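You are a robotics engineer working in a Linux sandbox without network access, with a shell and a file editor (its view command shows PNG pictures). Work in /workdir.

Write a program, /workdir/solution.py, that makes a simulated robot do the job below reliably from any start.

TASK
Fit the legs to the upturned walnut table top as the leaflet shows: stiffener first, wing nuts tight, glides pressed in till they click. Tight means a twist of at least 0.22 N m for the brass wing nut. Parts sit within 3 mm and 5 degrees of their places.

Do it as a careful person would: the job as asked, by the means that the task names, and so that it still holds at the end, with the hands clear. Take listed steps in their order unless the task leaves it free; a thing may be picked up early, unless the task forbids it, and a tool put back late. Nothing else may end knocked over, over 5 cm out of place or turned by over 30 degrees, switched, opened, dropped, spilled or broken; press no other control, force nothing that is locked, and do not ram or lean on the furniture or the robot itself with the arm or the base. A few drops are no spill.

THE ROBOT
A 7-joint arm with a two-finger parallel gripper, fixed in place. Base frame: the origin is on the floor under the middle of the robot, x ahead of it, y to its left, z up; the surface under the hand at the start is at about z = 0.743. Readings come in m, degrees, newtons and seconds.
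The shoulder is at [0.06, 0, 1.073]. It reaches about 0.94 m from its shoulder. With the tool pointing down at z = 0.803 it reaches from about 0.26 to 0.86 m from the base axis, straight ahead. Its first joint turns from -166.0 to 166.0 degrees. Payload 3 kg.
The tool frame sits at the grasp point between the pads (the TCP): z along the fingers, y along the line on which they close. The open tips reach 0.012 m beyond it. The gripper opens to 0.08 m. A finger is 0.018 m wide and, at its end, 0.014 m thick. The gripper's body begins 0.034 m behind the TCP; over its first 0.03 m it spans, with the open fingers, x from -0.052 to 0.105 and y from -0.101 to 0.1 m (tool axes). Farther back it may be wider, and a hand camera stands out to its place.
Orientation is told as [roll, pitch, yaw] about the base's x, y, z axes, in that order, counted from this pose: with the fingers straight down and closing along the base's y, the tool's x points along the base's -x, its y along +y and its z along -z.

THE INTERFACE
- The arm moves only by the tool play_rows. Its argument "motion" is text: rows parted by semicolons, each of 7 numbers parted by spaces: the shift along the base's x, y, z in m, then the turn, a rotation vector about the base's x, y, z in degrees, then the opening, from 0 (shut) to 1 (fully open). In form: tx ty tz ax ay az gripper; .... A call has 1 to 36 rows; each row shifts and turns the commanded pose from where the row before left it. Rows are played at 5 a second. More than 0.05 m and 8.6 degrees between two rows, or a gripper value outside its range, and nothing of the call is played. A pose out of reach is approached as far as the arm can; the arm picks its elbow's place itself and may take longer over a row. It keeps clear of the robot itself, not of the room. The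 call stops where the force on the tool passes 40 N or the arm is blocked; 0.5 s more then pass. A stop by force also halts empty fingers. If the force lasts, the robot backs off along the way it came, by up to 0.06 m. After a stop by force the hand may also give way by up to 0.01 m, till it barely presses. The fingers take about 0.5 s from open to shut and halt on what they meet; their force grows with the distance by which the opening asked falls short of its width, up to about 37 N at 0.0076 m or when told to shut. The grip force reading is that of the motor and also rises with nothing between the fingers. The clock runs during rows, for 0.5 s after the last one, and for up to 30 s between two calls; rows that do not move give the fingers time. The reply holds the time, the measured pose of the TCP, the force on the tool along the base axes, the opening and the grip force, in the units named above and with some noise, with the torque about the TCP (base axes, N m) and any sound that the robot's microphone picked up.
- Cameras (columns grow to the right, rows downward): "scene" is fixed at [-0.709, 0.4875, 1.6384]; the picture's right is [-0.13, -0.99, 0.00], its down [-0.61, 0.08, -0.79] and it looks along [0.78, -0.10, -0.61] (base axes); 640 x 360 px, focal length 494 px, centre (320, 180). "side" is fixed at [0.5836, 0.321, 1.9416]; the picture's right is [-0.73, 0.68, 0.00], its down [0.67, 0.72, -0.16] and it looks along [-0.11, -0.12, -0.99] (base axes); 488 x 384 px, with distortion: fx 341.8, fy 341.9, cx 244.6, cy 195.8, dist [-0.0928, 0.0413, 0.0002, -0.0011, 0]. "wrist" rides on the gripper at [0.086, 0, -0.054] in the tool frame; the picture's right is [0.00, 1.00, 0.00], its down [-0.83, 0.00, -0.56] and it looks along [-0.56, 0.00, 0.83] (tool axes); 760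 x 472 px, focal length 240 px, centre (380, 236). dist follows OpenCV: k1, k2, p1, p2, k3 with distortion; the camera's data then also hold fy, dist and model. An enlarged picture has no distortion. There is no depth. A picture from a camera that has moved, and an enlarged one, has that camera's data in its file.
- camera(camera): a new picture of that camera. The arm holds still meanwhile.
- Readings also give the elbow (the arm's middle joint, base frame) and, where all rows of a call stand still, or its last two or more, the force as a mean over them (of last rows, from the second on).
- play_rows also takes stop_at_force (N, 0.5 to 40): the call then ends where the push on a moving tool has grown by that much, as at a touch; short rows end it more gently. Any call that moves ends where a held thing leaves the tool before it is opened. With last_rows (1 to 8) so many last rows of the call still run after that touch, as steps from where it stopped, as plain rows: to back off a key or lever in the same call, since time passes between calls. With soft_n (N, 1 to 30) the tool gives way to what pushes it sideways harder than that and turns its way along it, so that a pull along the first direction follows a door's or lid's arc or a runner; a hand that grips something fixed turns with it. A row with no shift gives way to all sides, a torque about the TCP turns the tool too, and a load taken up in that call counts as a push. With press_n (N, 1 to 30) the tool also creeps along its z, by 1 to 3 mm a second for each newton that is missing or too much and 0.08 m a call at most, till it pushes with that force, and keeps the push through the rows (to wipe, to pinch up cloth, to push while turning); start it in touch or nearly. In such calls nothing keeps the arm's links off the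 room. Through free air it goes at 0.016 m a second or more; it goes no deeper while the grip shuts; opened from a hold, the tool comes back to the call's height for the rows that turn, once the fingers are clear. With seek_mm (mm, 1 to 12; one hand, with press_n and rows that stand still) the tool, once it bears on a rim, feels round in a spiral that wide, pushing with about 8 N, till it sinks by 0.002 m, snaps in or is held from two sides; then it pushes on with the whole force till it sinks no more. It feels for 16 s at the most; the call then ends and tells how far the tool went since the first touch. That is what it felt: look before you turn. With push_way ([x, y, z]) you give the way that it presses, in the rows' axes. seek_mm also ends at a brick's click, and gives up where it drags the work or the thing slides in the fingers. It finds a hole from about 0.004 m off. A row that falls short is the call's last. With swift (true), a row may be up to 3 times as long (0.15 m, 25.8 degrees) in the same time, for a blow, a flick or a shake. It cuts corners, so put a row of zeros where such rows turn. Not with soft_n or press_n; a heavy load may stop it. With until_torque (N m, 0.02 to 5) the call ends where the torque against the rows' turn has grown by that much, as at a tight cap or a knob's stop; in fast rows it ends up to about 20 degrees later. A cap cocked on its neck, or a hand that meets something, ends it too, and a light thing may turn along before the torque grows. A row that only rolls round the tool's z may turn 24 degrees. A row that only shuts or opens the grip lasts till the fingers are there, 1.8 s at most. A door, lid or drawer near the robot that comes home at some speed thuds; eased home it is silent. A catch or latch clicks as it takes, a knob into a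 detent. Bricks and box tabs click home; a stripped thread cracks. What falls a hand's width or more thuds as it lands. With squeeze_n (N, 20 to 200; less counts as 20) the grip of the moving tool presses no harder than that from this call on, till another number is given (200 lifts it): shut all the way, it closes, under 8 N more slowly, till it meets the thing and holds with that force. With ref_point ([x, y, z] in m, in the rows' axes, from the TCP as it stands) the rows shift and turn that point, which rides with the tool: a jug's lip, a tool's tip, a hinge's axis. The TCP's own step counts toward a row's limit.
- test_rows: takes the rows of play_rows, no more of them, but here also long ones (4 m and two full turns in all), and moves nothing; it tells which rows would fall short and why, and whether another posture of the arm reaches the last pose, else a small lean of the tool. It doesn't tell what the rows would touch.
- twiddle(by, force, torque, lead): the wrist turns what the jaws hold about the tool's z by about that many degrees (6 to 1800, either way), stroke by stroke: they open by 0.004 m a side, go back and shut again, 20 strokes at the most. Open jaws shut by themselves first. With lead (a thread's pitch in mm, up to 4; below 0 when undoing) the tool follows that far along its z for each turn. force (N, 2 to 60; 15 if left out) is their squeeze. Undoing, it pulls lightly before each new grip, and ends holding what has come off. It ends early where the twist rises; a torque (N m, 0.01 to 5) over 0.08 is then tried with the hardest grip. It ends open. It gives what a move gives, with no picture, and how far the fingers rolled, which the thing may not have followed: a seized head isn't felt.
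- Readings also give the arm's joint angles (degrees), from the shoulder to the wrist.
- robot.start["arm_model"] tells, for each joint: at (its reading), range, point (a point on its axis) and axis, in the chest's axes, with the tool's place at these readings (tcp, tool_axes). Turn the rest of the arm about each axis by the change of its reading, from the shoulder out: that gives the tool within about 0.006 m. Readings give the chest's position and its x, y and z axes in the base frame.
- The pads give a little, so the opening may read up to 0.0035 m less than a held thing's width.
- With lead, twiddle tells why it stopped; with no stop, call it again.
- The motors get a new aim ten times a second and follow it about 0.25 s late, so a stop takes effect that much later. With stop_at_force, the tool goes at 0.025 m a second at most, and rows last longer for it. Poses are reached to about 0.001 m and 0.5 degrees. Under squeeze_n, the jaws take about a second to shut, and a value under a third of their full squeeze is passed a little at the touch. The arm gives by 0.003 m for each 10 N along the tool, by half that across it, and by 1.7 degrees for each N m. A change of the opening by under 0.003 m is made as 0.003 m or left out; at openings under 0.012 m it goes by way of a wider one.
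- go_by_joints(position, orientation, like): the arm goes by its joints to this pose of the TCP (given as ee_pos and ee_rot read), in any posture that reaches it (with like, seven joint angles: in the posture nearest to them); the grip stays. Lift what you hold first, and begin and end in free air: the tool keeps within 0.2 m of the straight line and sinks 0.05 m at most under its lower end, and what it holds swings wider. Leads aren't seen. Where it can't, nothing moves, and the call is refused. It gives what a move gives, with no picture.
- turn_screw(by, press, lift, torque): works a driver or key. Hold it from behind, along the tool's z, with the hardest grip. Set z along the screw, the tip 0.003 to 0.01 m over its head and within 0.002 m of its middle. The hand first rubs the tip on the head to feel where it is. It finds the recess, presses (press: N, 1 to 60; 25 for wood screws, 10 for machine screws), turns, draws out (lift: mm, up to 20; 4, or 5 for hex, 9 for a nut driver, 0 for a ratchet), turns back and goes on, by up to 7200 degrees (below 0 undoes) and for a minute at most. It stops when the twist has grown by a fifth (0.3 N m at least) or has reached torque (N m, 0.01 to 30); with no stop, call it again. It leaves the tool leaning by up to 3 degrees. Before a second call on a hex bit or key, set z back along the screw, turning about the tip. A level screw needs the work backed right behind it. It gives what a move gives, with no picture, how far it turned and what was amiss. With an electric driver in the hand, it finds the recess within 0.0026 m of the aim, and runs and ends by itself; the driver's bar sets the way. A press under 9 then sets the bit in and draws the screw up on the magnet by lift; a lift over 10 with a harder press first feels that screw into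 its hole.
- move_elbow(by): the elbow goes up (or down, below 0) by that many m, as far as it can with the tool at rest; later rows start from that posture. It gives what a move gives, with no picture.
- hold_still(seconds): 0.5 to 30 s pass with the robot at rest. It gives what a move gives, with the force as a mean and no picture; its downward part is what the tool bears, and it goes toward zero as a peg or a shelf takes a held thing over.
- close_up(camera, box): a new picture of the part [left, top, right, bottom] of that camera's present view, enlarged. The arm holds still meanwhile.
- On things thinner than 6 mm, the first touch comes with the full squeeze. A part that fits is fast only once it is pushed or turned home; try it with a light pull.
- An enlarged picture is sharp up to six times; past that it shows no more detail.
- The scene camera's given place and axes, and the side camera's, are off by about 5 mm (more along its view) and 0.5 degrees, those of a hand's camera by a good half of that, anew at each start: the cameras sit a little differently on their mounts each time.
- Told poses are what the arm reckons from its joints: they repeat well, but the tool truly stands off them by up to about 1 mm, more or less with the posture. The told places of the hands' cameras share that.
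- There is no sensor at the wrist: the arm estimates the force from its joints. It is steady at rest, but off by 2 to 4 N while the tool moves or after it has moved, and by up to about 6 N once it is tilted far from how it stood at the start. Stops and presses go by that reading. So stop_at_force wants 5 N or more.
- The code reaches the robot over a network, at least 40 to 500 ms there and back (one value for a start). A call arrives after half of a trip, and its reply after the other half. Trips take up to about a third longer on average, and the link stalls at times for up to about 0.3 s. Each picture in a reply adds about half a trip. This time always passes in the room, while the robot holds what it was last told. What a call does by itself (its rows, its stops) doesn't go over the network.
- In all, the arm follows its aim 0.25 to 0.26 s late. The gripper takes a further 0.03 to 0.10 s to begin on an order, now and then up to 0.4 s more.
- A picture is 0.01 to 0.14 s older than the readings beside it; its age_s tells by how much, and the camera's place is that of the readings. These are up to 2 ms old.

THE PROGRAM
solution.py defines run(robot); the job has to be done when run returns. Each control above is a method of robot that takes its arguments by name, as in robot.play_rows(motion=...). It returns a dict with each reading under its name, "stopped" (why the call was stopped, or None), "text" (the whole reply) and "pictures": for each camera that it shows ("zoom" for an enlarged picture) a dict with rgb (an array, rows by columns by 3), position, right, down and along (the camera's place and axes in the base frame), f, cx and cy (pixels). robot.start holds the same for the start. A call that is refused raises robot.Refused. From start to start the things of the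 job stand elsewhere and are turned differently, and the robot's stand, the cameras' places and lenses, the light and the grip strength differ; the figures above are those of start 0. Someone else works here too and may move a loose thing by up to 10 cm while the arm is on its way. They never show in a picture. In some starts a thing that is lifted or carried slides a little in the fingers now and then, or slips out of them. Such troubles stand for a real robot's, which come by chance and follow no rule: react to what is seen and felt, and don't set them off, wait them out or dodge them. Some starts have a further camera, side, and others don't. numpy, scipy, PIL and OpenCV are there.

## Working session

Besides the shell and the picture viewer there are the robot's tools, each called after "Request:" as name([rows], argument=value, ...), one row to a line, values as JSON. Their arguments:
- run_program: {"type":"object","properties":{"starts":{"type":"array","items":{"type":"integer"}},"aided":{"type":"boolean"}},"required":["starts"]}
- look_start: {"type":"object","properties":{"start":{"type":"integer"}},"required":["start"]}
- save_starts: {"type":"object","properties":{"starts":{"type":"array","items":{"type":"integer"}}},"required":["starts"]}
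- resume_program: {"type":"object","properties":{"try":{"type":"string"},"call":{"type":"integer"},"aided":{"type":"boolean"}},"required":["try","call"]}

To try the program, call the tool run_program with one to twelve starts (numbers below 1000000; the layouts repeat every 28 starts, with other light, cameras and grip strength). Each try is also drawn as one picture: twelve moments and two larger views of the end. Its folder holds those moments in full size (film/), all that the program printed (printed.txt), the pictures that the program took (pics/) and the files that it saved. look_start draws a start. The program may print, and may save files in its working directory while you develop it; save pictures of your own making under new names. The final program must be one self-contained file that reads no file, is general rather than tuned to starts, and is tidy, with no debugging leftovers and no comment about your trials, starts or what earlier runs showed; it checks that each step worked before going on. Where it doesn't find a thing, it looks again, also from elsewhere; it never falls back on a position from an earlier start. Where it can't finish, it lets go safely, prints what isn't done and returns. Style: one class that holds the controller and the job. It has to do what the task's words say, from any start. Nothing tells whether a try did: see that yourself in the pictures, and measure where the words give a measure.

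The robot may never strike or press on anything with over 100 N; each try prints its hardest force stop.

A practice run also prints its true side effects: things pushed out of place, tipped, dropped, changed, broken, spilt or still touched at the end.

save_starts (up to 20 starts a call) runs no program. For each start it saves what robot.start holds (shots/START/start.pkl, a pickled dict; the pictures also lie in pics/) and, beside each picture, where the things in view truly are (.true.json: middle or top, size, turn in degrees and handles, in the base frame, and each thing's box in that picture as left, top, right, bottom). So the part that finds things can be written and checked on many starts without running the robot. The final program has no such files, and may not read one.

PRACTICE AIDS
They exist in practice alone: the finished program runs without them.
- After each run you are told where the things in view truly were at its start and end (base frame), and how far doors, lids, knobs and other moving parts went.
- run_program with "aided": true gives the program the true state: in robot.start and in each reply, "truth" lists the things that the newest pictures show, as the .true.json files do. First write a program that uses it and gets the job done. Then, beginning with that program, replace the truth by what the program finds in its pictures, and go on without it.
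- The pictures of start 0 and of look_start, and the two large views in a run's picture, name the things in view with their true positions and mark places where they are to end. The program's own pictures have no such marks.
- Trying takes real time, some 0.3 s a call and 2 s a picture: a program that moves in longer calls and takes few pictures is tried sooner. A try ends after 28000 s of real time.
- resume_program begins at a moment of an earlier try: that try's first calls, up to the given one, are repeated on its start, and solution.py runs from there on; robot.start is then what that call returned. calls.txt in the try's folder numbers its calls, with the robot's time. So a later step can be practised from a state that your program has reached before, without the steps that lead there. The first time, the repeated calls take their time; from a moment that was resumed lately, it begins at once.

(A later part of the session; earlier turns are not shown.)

View /tmp/a.png

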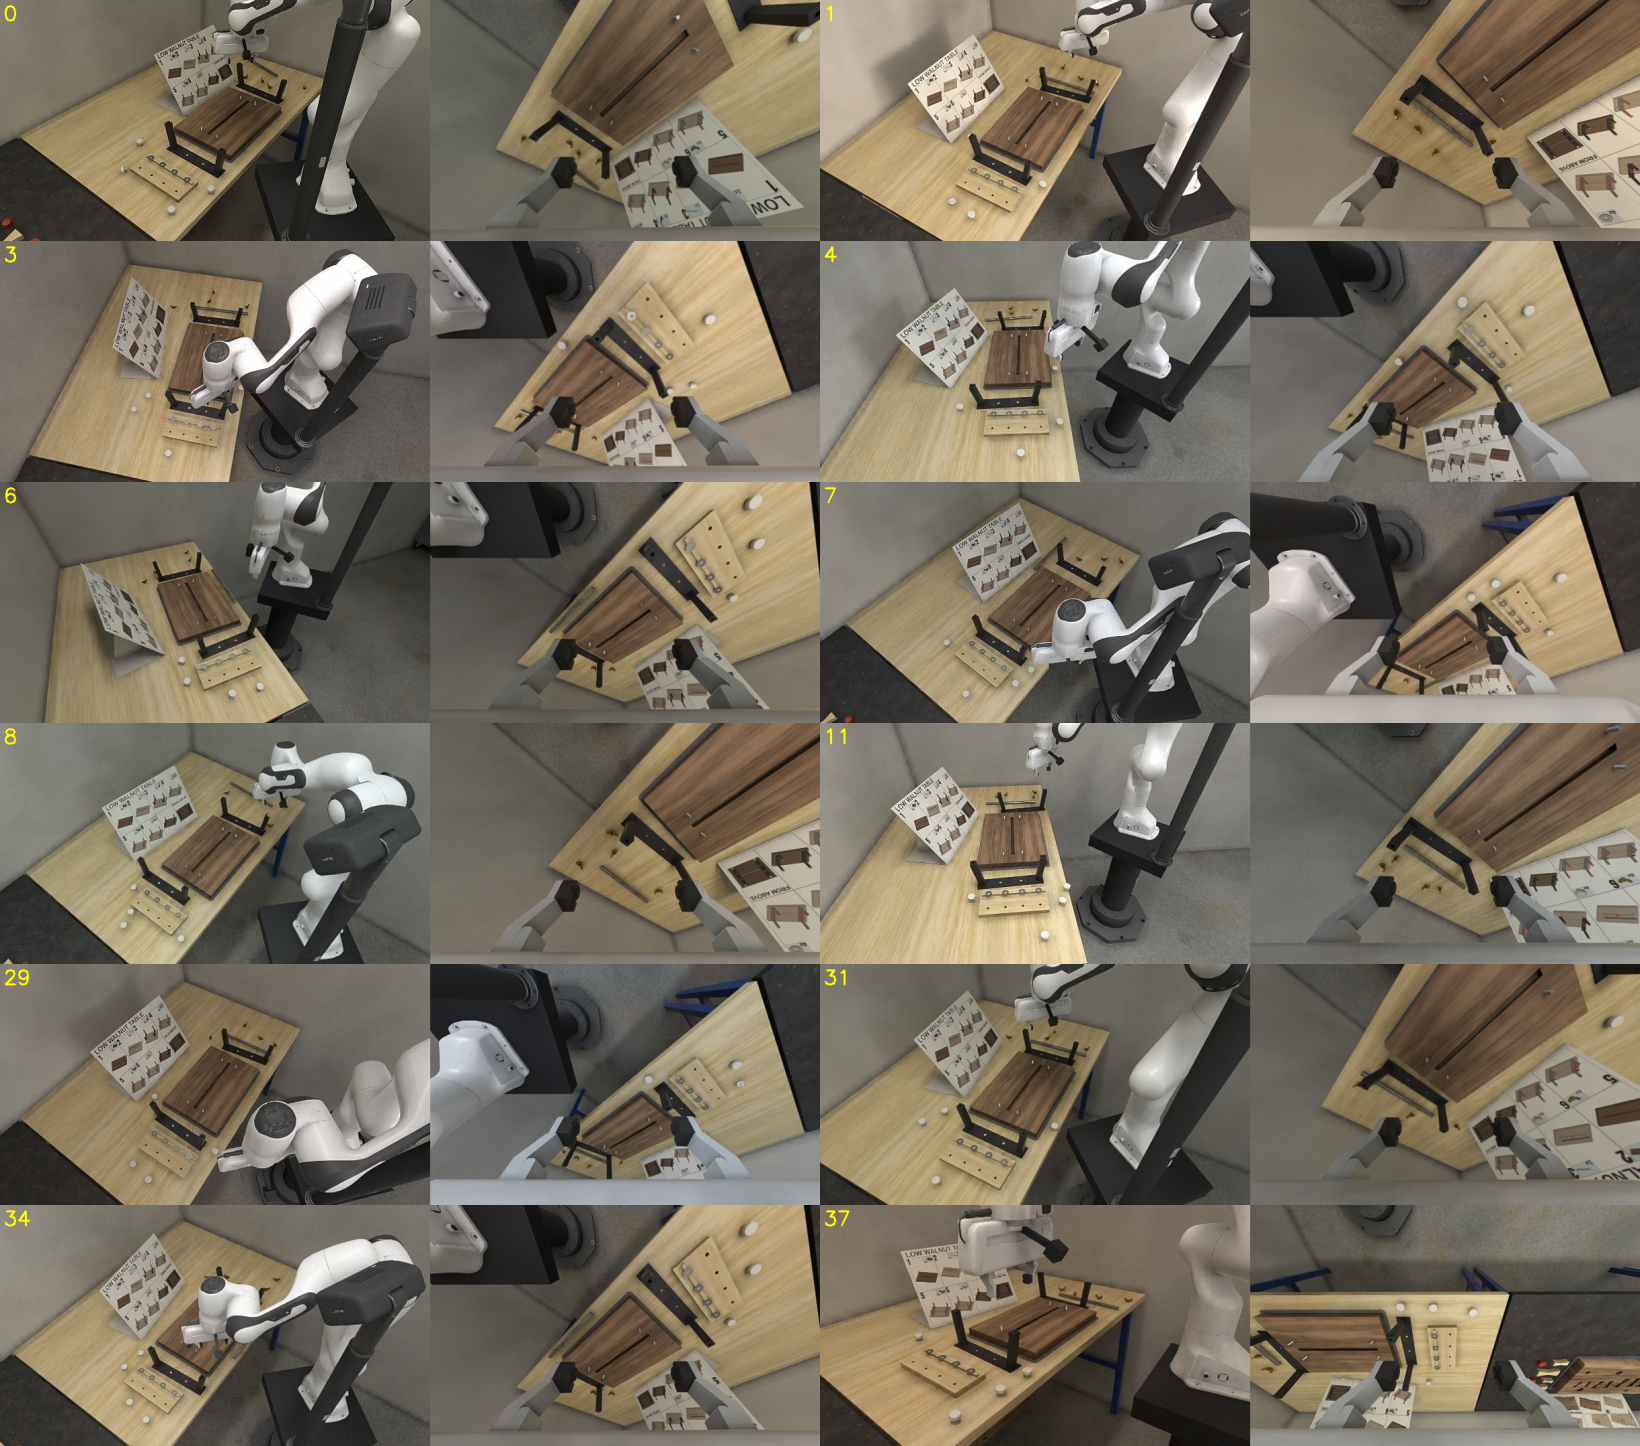

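```bash
cd /workdir && ls && wc -l src/*.py devjob.py dev.py && cat mk.sh && cat src/head.py src/geo.py
```

```text
dev.py
devjob.py
mk.sh
mont.py
pics
runs
shots
solution.py
src
start0
  186 src/geo.py
    8 src/head.py
  202 src/job.py
   46 src/parts.py
  147 src/plan.py
   85 src/vis.py
   62 devjob.py
   19 dev.py
  755 total
#!/bin/bash
# mk.sh exp.py : experiment build
cd /workdir; cat src/head.py src/geo.py src/parts.py src/vis.py $(ls src/find.py 2>/dev/null) src/plan.py src/job.py devjob.py $1 > solution.py
from itertools import product
from types import SimpleNamespace as Record

import cv2
import numpy as np
from scipy.spatial import ConvexHull
from scipy.spatial.transform import Rotation

# ---------------------------------------------------------------- poses

X, Y, Z = np.eye(3)
FINGERS_DOWN = np.diag([-1.0, 1.0, -1.0])


def unit(vector):
    return vector / (np.linalg.norm(vector, axis=-1, keepdims=True) + 1e-12)


def wrap(degrees, period=360.0):
    return (degrees + period / 2) % period - period / 2


def turn(axis, degrees):
    return Rotation.from_rotvec(np.asarray(axis) * degrees, degrees=True).as_matrix()


def turn_vector(rotation):
    return Rotation.from_matrix(rotation).as_rotvec(degrees=True)


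def pose(position=(0, 0, 0), rotation=np.eye(3)):
    result = np.eye(4)
    result[:3, :3], result[:3, 3] = rotation, position
    return result


def level(position, yaw):
    return pose(position, turn(Z, yaw))


def inverse(place):
    return pose(-place[:3, :3].T @ place[:3, 3], place[:3, :3].T)


def apply(place, points):
    return np.asarray(points) @ place[:3, :3].T + place[:3, 3]


def shifted(place, shift):
    return pose(place[:3, 3] + shift, place[:3, :3])


def nudged(place, change):
    """The pose moved by change[:3] and turned by change[3:] (degrees) about its own origin."""
    return pose(place[:3, 3] + change[:3], turn(change[3:], 1.0) @ place[:3, :3])


def change_between(start, end):
    return np.r_[end[:3, 3] - start[:3, 3], turn_vector(end[:3, :3] @ start[:3, :3].T)]


def heading(vector):
    return np.degrees(np.arctan2(vector[1], vector[0]))


def toward(degrees):
    return np.array([np.cos(np.radians(degrees)), np.sin(np.radians(degrees)), 0.0])


def angle_between(first, second):
    return np.degrees(np.arccos(np.clip(unit(first) @ unit(second), -1, 1)))


def aligning(source, target):
    """The least rotation that takes one direction into another."""
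    return turn(unit(np.cross(source, target)), angle_between(source, target))


# ---------------------------------------------------------------- shapes
# A shape has edge samples (point, tangent, normals of the two faces that meet there),
# round walls (x, y, radius, low, high) whose outline depends on the eye, and convex
# solids (corners and planes) that hide what lies behind them.

def shape(edges=(), walls=(), solids=()):
    return Record(edges=np.array(edges, float).reshape(-1, 4, 3), walls=list(walls), solids=list(solids))


def joined(*shapes):
    return shape(np.concatenate([part.edges for part in shapes]),
                 [wall for part in shapes for wall in part.walls],
                 [solid for part in shapes for solid in part.solids])


def solid_of(corners):
    return Record(corners=corners, planes=np.unique(ConvexHull(corners).equations.round(7), axis=0))


def skin_of(hulls, spacing):
    """Points all over the surfaces of convex bodies, each given by its corners."""
    points = []
    for corners in hulls:
        for first, second, third in corners[ConvexHull(corners).simplices]:
            longest = np.linalg.norm([second - first, third - second, first - third], axis=1).max()
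            shares = np.linspace(0, 1, int(longest / spacing) + 2)
            out, across = (values.reshape(-1, 1) for values in np.meshgrid(shares, shares))
            points.append(first + out * (second - first + across * (third - second)))
    points = np.vstack([*hulls, *points])
    return points[np.unique((points / spacing).round(), axis=0, return_index=True)[1]]


def corners_of(low, high):
    return np.array(list(product(*zip(low, high))), float)


def line(start, end, first_face, second_face, count):
    start, end = np.array(start, float), np.array(end, float)
    return shape([[start + (end - start) * share, unit(end - start), first_face, second_face]
                  for share in np.linspace(0, 1, count + 2)[1:-1]])


def ring(radius, height, first_face, second_face, at=(0, 0), count=32):
    """A circle round z; each face is given by its normal as (outward, upward)."""
    rays = [toward(angle) for angle in np.arange(count) * 360 / count]
    return shape([[ray * radius + (*at, height), np.cross(Z, ray), ray * first_face[0] + Z * first_face[1],
                   ray * second_face[0] + Z * second_face[1]] for ray in rays])


def hole(radius, height, at=(0, 0), facing=1, count=20):
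    return ring(radius, height, (0, facing), (0, facing), at, count)


def drum(radius, low, high, at=(0, 0), bevel=0.0, count=32):
    """An upright cylinder with bevelled rims."""
    steps = [(radius - bevel, low, (0, -1), (1, -1)), (radius, low + bevel, (1, -1), (1, 0)),
             (radius, high - bevel, (1, 0), (1, 1)), (radius - bevel, high, (1, 1), (0, 1))]
    if not bevel:
        steps = [(radius, low, (0, -1), (1, 0)), (radius, high, (1, 0), (0, 1))]
    rims = joined(*[ring(*step, at, count) for step in steps])
    return shape(rims.edges, [(*at, radius, low + bevel, high - bevel)], [solid_of(rims.edges[:, 0])])


def prism(outline, low, high, counts, rotation=np.eye(3)):
    """A convex outline (anticlockwise) drawn out along z; counts: samples on each side, then on each upright."""
    corners = np.column_stack([outline, np.zeros(len(outline))])
    sides = list(zip(corners, np.roll(corners, -1, axis=0)))
    faces = [unit(np.cross(end - start, Z)) for start, end in sides]
    lines = []
    for index, (start, end) in enumerate(sides):
        lines += [line(start + low * Z, end + low * Z, faces[index], -Z, counts[index]),
                  line(start + high * Z, end + high * Z, faces[index], Z, counts[index]),
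                  line(start + low * Z, start + high * Z, faces[index], faces[index - 1], counts[-1])]
    solid = solid_of(np.vstack([corners + low * Z, corners + high * Z]) @ rotation.T)
    return shape(joined(*lines).edges @ rotation.T, solids=[solid])


def block(low, high, counts):
    outline = [(low[0], low[1]), (high[0], low[1]), (high[0], high[1]), (low[0], high[1])]
    return prism(outline, low[2], high[2], [*counts[:2], *counts])


def slot(half_x, half_y, height, counts):
    corners = [(-half_x, -half_y, height), (half_x, -half_y, height), (half_x, half_y, height),
               (-half_x, half_y, height)]
    return joined(*[line(corners[i], corners[(i + 1) % 4], Z, Z, counts[i % 2]) for i in range(4)])


def samples_of(model, eye):
    """The edge samples together with the outlines of the round walls, as seen from the eye."""
    found = [model.edges]
    for x, y, radius, low, high in model.walls:
        offset = eye[:2] - (x, y)
        spread = np.degrees(np.arccos(min(1.0, radius / (np.linalg.norm(offset) + 1e-9))))
        for side in (-1, 1):
            outline = np.tile([toward(heading(offset) + side * spread) * radius + (x, y, 0), Z,
                               toward(heading(offset)), toward(heading(offset))], (5, 1, 1))
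            outline[:, 0, 2] = np.linspace(low, high, 7)[1:-1]
            found.append(outline)
    return np.concatenate(found)


def hidden(points, eye, solids, skin=0.0002):
    """Which points have one of the solids between them and the eye."""
    rays = eye - points
    result = np.zeros(len(points), bool)
    for solid in solids:
        outside = points @ solid.planes[:, :3].T + solid.planes[:, 3] + skin
        rate = rays @ solid.planes[:, :3].T
        crossing = -outside / np.where(np.abs(rate) < 1e-12, 1e-12, rate)
        enter = np.where(rate <= -1e-12, crossing, 0).max(axis=1)
        leave = np.where(rate > -1e-12, crossing, 1).min(axis=1)
        result |= np.minimum(leave, 1) > np.maximum(enter, 0)
    return result
```

```bash
cd /workdir && cat src/parts.py src/vis.py
```

```text
# ---------------------------------------------------------------- the parts (m, each in its own axes)

STUDS = [np.array([x, y, 0.0]) for x in (-0.145, 0.145) for y in (-0.04, 0.04)]
STUD_HEIGHT, TOP_HEIGHT = 0.020, 0.031
PLATE, LEG_HEIGHT, LEG_SPAN = 0.004, 0.120, 0.126
WING = [(0.006, 0.0018), (0.0135, 0.0042), (0.0194, 0.013), (0.0177, 0.0198), (0.0119, 0.0202), (0.0061, 0.0099)]


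def stud_shape(at=(0, 0), low=0.0):
    shank = drum(0.0039, low, STUD_HEIGHT - 0.001, at)
    return shape(hole(0.003, STUD_HEIGHT, at).edges, shank.walls, shank.solids)


def frame_shape():
    pieces = [block((-0.024, -0.137, 0), (0.024, 0.137, PLATE), (6, 30, 1))]
    slant = [(0.0973, PLATE), (0.1187, PLATE), (LEG_SPAN + 0.0107, 0.108), (LEG_SPAN - 0.0107, 0.108)]
    for side in (-1, 1):
        middle = np.array([0, side * LEG_SPAN, 0])
        pieces += [prism(slant, -0.0107, 0.0107, [3, 14, 3, 14, 3], turn(Z, 90 * side) @ turn(X, 90)),
                   block(middle + (-0.0107, -0.0107, 0.108), middle + (0.0107, 0.0107, LEG_HEIGHT), (8, 8, 2)),
                   hole(0.004, LEG_HEIGHT, middle[:2]), hole(0.005, PLATE, (0, side * 0.04))]
    return joined(*pieces)


SHAPES = {
    "top": joined(slot(0.1522, 0.0076, 0, (60, 6)), slot(0.2, 0.1448, 0, (40, 30)),
                  *[stud_shape(stud[:2]) for stud in STUDS]),
    "holder": joined(block((-0.052, -0.12, 0), (0.052, 0.12, 0.018), (14, 30, 2)),
                     block((0.0235, -0.115, 0.018), (0.0325, 0.115, 0.026), (2, 24, 1))),
    "stiffener": block((-0.15, -0.007, 0), (0.15, 0.007, 0.014), (40, 6, 6)),
    "frame": frame_shape(),
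    "washer": joined(drum(0.012, 0, 0.002), hole(0.0043, 0.002), hole(0.0043, 0, facing=-1)),
    "nut": joined(drum(0.008, 0, 0.010), hole(0.0043, 0.010), hole(0.0043, 0, facing=-1),
                  *[prism(WING, -0.0018, 0.0018, [4] * 6 + [1], turn(Z, yaw) @ turn(X, 90)) for yaw in (0, 180)]),
    "glide": joined(drum(0.013, 0.010, 0.021, bevel=0.0012), drum(0.0037, 0, 0.0112, bevel=0.001, count=16)),
}


def finger_solids(width):
    """Both fingers in the tool's axes, a little enlarged but for their gripping faces."""
    pad = corners_of((-0.0098, 0.0, -0.0085), (0.0098, 0.0155, 0.013))
    shank = np.vstack([corners_of((-0.0105, 0.006, -0.006), (0.0105, 0.017, -0.005)),
                       corners_of((-0.012, 0.012, -0.046), (0.012, 0.036, -0.030))])
    return [(piece + (0, width / 2, 0)) * (1, side, 1) for piece in (pad, shank) for side in (-1, 1)]


# ---------------------------------------------------------------- fitting shapes to pictures
# A view has an image, a lens (f, cx, cy), the camera's pose and the solids of the hand.

def pixels_of(view, in_camera):
    depth = np.maximum(in_camera[..., 2:], 1e-3)
    return in_camera[..., :2] / depth * view.f + view.centre


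def drawn(model, in_camera, view):
    """Where a shape's edge samples fall in the picture, and the unit normals of the edges there."""
    samples = samples_of(model, inverse(in_camera)[:3, 3])
    spots = pixels_of(view, apply(in_camera, samples[:, 0]))
    along = unit(pixels_of(view, apply(in_camera, samples[:, 0] + 1e-4 * samples[:, 1])) - spots)
    return spots, along[:, ::-1] * (1, -1)


def in_sight(model, in_camera, view):
    eye = inverse(in_camera)[:3, 3]
    samples = samples_of(model, eye)
    rays = unit(eye - samples[:, 0])
    points = apply(in_camera, samples[:, 0])
    spots = pixels_of(view, points)
    seen = (np.einsum("nfk,nk->nf", samples[:, 2:], rays).max(axis=1) > 0.03) & (points[:, 2] > 0.02)
    seen &= np.all((spots > 4) & (spots < np.array(view.image.shape[1::-1]) - 5), axis=1)
    seen[seen] = ~hidden(samples[seen, 0], eye, model.solids)
    seen[seen] = ~hidden(points[seen], np.zeros(3), view.blinds)
    return seen


def colours_at(image, spots):
    grid = spots.astype(np.float32)
    return cv2.remap(image, grid[..., 0], grid[..., 1], cv2.INTER_LINEAR, borderMode=cv2.BORDER_REPLICATE)


def edges_near(view, spots, normals, reach):
    """For each sample, the signed distance in pixels to the likeliest edge, and that edge's clearness."""
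    steps = np.arange(-reach - 2, reach + 2.1, 0.5)
    across = spots[:, None] + steps[:, None] * normals[:, None]
    along = (normals[:, ::-1] * (1, -1))[:, None]
    profile = np.mean([colours_at(view.image, across + offset * along) for offset in (-2, 0, 2)], axis=0)
    slope = np.linalg.norm(profile[:, 4:] - profile[:, :-4], axis=2)
    clear = slope / (profile[:, 2:-2].mean(axis=2) + 40)
    steps = steps[2:-2]
    peak = np.zeros(slope.shape, bool)
    peak[:, 1:-1] = (slope[:, 1:-1] >= slope[:, :-2]) & (slope[:, 1:-1] > slope[:, 2:])
    merit = peak * clear / (clear + 0.12) * np.exp(-0.7 * (steps / reach) ** 2)
    rows, best = np.arange(len(spots)), np.clip(merit.argmax(axis=1), 1, len(steps) - 2)
    before, middle, after = (slope[rows, best + offset] for offset in (-1, 0, 1))
    fine = np.clip(0.25 * (before - after) / np.minimum(before - 2 * middle + after, -1e-6), -0.25, 0.25)
    return steps[best] + fine, np.clip((clear[rows, best] - 0.03) / 0.09, 0, 1) * peak[rows, best]


def fit_edges(views, staged, slack, reaches=(8, 5, 3, 2, 2)):
    """Find the changes (about as large as slack) with which staged(changes, view), a shape and its pose
    in the camera, lies on the pictures' edges. Also tells what share of the samples found an edge."""
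    slack = np.array(slack, float)
    free = np.flatnonzero(slack)
    changes, support = np.zeros(len(slack)), 0.0
    for reach in reaches:
        slopes, gaps, trust = [], [], []
        for view in views:
            model, place = staged(changes, view)
            seen = in_sight(model, place, view)
            if not seen.any():
                continue
            spots, normals = (values[seen] for values in drawn(model, place, view))
            gap, clear = edges_near(view, spots, normals, reach)
            tried = [drawn(*staged(changes + 0.01 * slack * (np.arange(len(slack)) == index), view), view)[0]
                     for index in free]
            slopes.append(100 * np.einsum("pnk,nk->np", np.array(tried)[:, seen] - spots, normals))
            gaps.append(gap)
            trust.append(clear)
        if not gaps:
            return changes, 0.0
        slopes, gaps, trust = map(np.concatenate, (slopes, gaps, trust))
        step = np.zeros(len(free))
        for width in np.geomspace(reach, max(0.6, reach / 5), 6):
            weight = trust / (1 + ((gaps - slopes @ step) / width) ** 2) ** 2 / (4 * width ** 2)
            step = np.linalg.solve(slopes.T * weight @ slopes + np.eye(len(free)),
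                                   slopes.T * weight @ gaps - changes[free] / slack[free])
        changes[free] += step * slack[free]
        support = float(np.mean(trust * (np.abs(gaps - slopes @ step) < 1.5)))
    return changes, support
```

```bash
cd /workdir && cat src/plan.py
```

```text
# ---------------------------------------------------------------- room for the hand
# A chart holds the height of the highest thing over each cell of the bench, once for each margin.

TIP, OPEN = 0.0129, 0.08
SHOULDER = np.array([0.06, 0.0, 1.073])
CELL, CHART_CORNER, CHART_SIZE = 0.002, np.array([-0.3, -1.0]), (750, 1000)
LEANS = (0, 10, -10, 20, -20, 30, -30, 38, -38, 45, -45, 50, -50)
TIGHT, ROOMY, TRAVEL = (0.002, 0.006), (0.006, 0.016), (0.016, 0.016)

SKINS = {kind: skin_of([solid.corners for solid in model.solids], CELL) for kind, model in SHAPES.items()}
SKINS["top"] = np.vstack([SKINS["top"], skin_of([corners_of((-0.2, -0.145, -0.001), (0.2, 0.145, 0))], CELL)])
CAMERA_BOX = corners_of((-0.014,) * 3, (0.014,) * 3) @ turn(Y, -34).T + (0.092, 0, -0.062)
BODY_SKIN = skin_of([np.vstack([corners_of((-0.022, -0.102, -0.05), (0.022, 0.102, -0.034)),
                                corners_of((-0.032, -0.104, -0.125), (0.032, 0.104, -0.08))]),
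                     corners_of((-0.053, -0.017, -0.08), (-0.02, 0.017, -0.035)),
                     np.vstack([CAMERA_BOX, corners_of((0.02, -0.014, -0.125), (0.03, 0.014, -0.095))]),
                     corners_of((-0.048, -0.09, -0.2), (0.048, 0.09, -0.103))], 0.01)
FINGER_SKIN = skin_of([corners_of((-0.009, 0, -0.008), (0.009, 0.0145, TIP)), finger_solids(0.0)[3]], 0.004)
BOWL = np.array([turn(Z, yaw) @ turn(Y, pitch) @ X for yaw in range(0, 360, 20) for pitch in range(0, 91, 20)])


def cells_of(points):
    return tuple(np.clip(((points[:, :2] - CHART_CORNER) / CELL).astype(int), 0, np.array(CHART_SIZE) - 1).T)


def chart_of(clouds, floor):
    heights = np.full(CHART_SIZE, floor, np.float32)
    for points in clouds:
        np.maximum.at(heights, cells_of(points), points[:, 2].astype(np.float32))
    sizes = {margin: 2 * round(margin / CELL) + 1 for margin in TIGHT + ROOMY}
    return {margin: cv2.dilate(heights, cv2.getStructuringElement(cv2.MORPH_ELLIPSE, (size, size)))
            for margin, size in sizes.items()}


def depth_in(heights, points):
    """How far the points would have to rise to be clear."""
    return float((heights[cells_of(points)] - points[:, 2]).max())


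def finger_skin(width):
    return np.vstack([(FINGER_SKIN + (0, width / 2, 0)) * (1, side, 1) for side in (-1, 1)])


def wrist_of(hand):
    """The two ends of the short link behind the hand."""
    front = hand[:3, 3] - 0.2104 * hand[:3, 2]
    back = SHOULDER - front
    return front, front + 0.088 * unit(back - (back @ hand[:3, 2]) * hand[:3, 2])


def stretch_of(hand):
    return np.linalg.norm(wrist_of(hand)[1] - SHOULDER)


def arm_skin(hand):
    front, wrist = wrist_of(hand)
    forearm = unit(unit(SHOULDER - wrist) + 0.15 * Z)
    side = 0.04 * unit(np.cross(forearm, Z))
    centres = [front, *(wrist + length * forearm + way * side for length in (0, 0.06, 0.12, 0.2) for way in (-1, 1))]
    return (np.array(centres)[:, None] + 0.055 * BOWL).reshape(-1, 3)


def body_depth(chart, hand, margin):
    return depth_in(chart[margin], np.vstack([apply(hand, BODY_SKIN), arm_skin(hand)])) + margin / 2


def hand_at(position, yaw, tilt=(0, 0, 0)):
    return pose(position, turn(tilt, 1.0) @ turn(Z, yaw) @ FINGERS_DOWN)


def stance_of(hand):
    """The hand's pose as position, tilt and yaw, the yaw counted the way that the last joint can turn."""
    tilt, middle = aligning(-Z, hand[:3, 2]), heading(hand[:3, 3] - SHOULDER) + 45
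    yaw = heading(-(tilt.T @ hand[:3, 0]))
    return np.r_[hand[:3, 3], turn_vector(tilt), middle + wrap(yaw - middle)]


def twist_of(hand):
    """How far the last joint is from the middle of its range."""
    return abs(stance_of(hand)[6] - heading(hand[:3, 3] - SHOULDER) - 45)


def way_between(start, end, step=0.04, angle=8.0):
    first, last = stance_of(start), stance_of(end)
    change = last - first
    count = max(np.linalg.norm(change[:3]) / step, (np.linalg.norm(change[3:6]) + abs(change[6])) / angle, 1)
    stances = np.linspace(first, last, int(np.ceil(count - 1e-6)) + 1)[1:]
    return [hand_at(stance[:3], stance[6], stance[3:6]) for stance in stances]


def strain_of(chart, hand):
    """How awkward a pose of the hand is; infinite where it is out of reach or has no room."""
    stretch, twist = stretch_of(hand), twist_of(hand)
    if stretch > 0.713 or twist > 155 or body_depth(chart, hand, TIGHT[1]) > 0:
        return np.inf
    return (200 * max(0.0, stretch - 0.695) + (twist / 130) ** 4 + angle_between(hand[:3, 2], -Z) / 20
            + 1.5 * (body_depth(chart, hand, ROOMY[1]) > 0))


def pinch(point, closing, width, wanted, needed, cost=0.0, gap=0.014):
    """A way to take a part: the point and the closing direction in its axes, its width there,
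    how far the pads should and must reach below that point, and how much wider they open."""
    return Record(point=point, closing=closing, width=width, wanted=wanted, needed=needed, cost=cost, gap=gap)


def pinches_of(kind, place):
    if kind == "stiffener":
        return [pinch((x, 0, 0.007), Y, 0.014, 0.002, -0.001, 60 * abs(x)) for x in np.linspace(-0.08, 0.08, 9)]
    if kind == "frame":
        return [pinch((0, side * 0.1232, 0.092), turn(X, -9.8 * side) @ Y, 0.022, 0.014, 0.012, gap=0.024)
                for side in (-1, 1)]
    lying = abs(place[2, 2]) < 0.97
    across = [toward(yaw) for yaw in range(0, 180, 15)]
    if lying:
        across = [place[:3, :3].T @ unit(np.cross(place[:3, 2], Z))]
    if kind == "washer":
        return [pinch((0, 0, 0.001), way, 0.024, 0.0035, 0.0) for way in across]
    if kind == "glide":
        return [pinch((0, 0, 0.018 if lying else 0.0155), way, 0.026, 0.005, 0.002) for way in across]
    return [pinch((0, 0, 0.015), X, 0.039, 0.007, 0.004, 2),
            *(pinch((0, 0, 0.005), toward(90 + yaw), 0.016, 0.0035, 0.0, abs(yaw) / 15) for yaw in range(-20, 21, 10))]


def grips_on(thing, chart, others):
    """All poses in which the hand can take a thing, given the charts with and without that thing."""
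    found = []
    for way in pinches_of(thing.kind, thing.place):
        point, closing = apply(thing.place, way.point), thing.place[:3, :3] @ way.closing
        if abs(closing[2]) > 0.35:
            continue
        fingers, roll = finger_skin(way.width + way.gap), aligning(closing * (1, 1, 0), closing)
        for side, lean in product((-90, 90), LEANS):
            rotation = roll @ turn(Z, heading(closing) + side) @ turn(Y, lean) @ FINGERS_DOWN
            hand = pose(point - rotation @ (0, 0, 0.0038), rotation)
            tips = apply(hand, corners_of((-0.009, 0, TIP), (0.009, 0, TIP)))[:, 2].min()
            reach = way.wanted + 0.003 * abs(np.sin(np.radians(lean)))
            hand = shifted(hand, roll[:, 2] * (point[2] - reach - tips))
            lift = max(0.0, depth_in(others[TIGHT[0]], apply(hand, fingers)) + 0.0007)
            if reach - lift < way.needed:
                continue
            hand = shifted(hand, lift * Z)
            cost = way.cost + strain_of(chart, hand) + 1.5 * (depth_in(others[ROOMY[0]], apply(hand, fingers)) > 0)
            if np.isfinite(cost):
                found.append(Record(hand=hand, width=way.width, opening=way.width + way.gap, cost=cost))
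    return found
```

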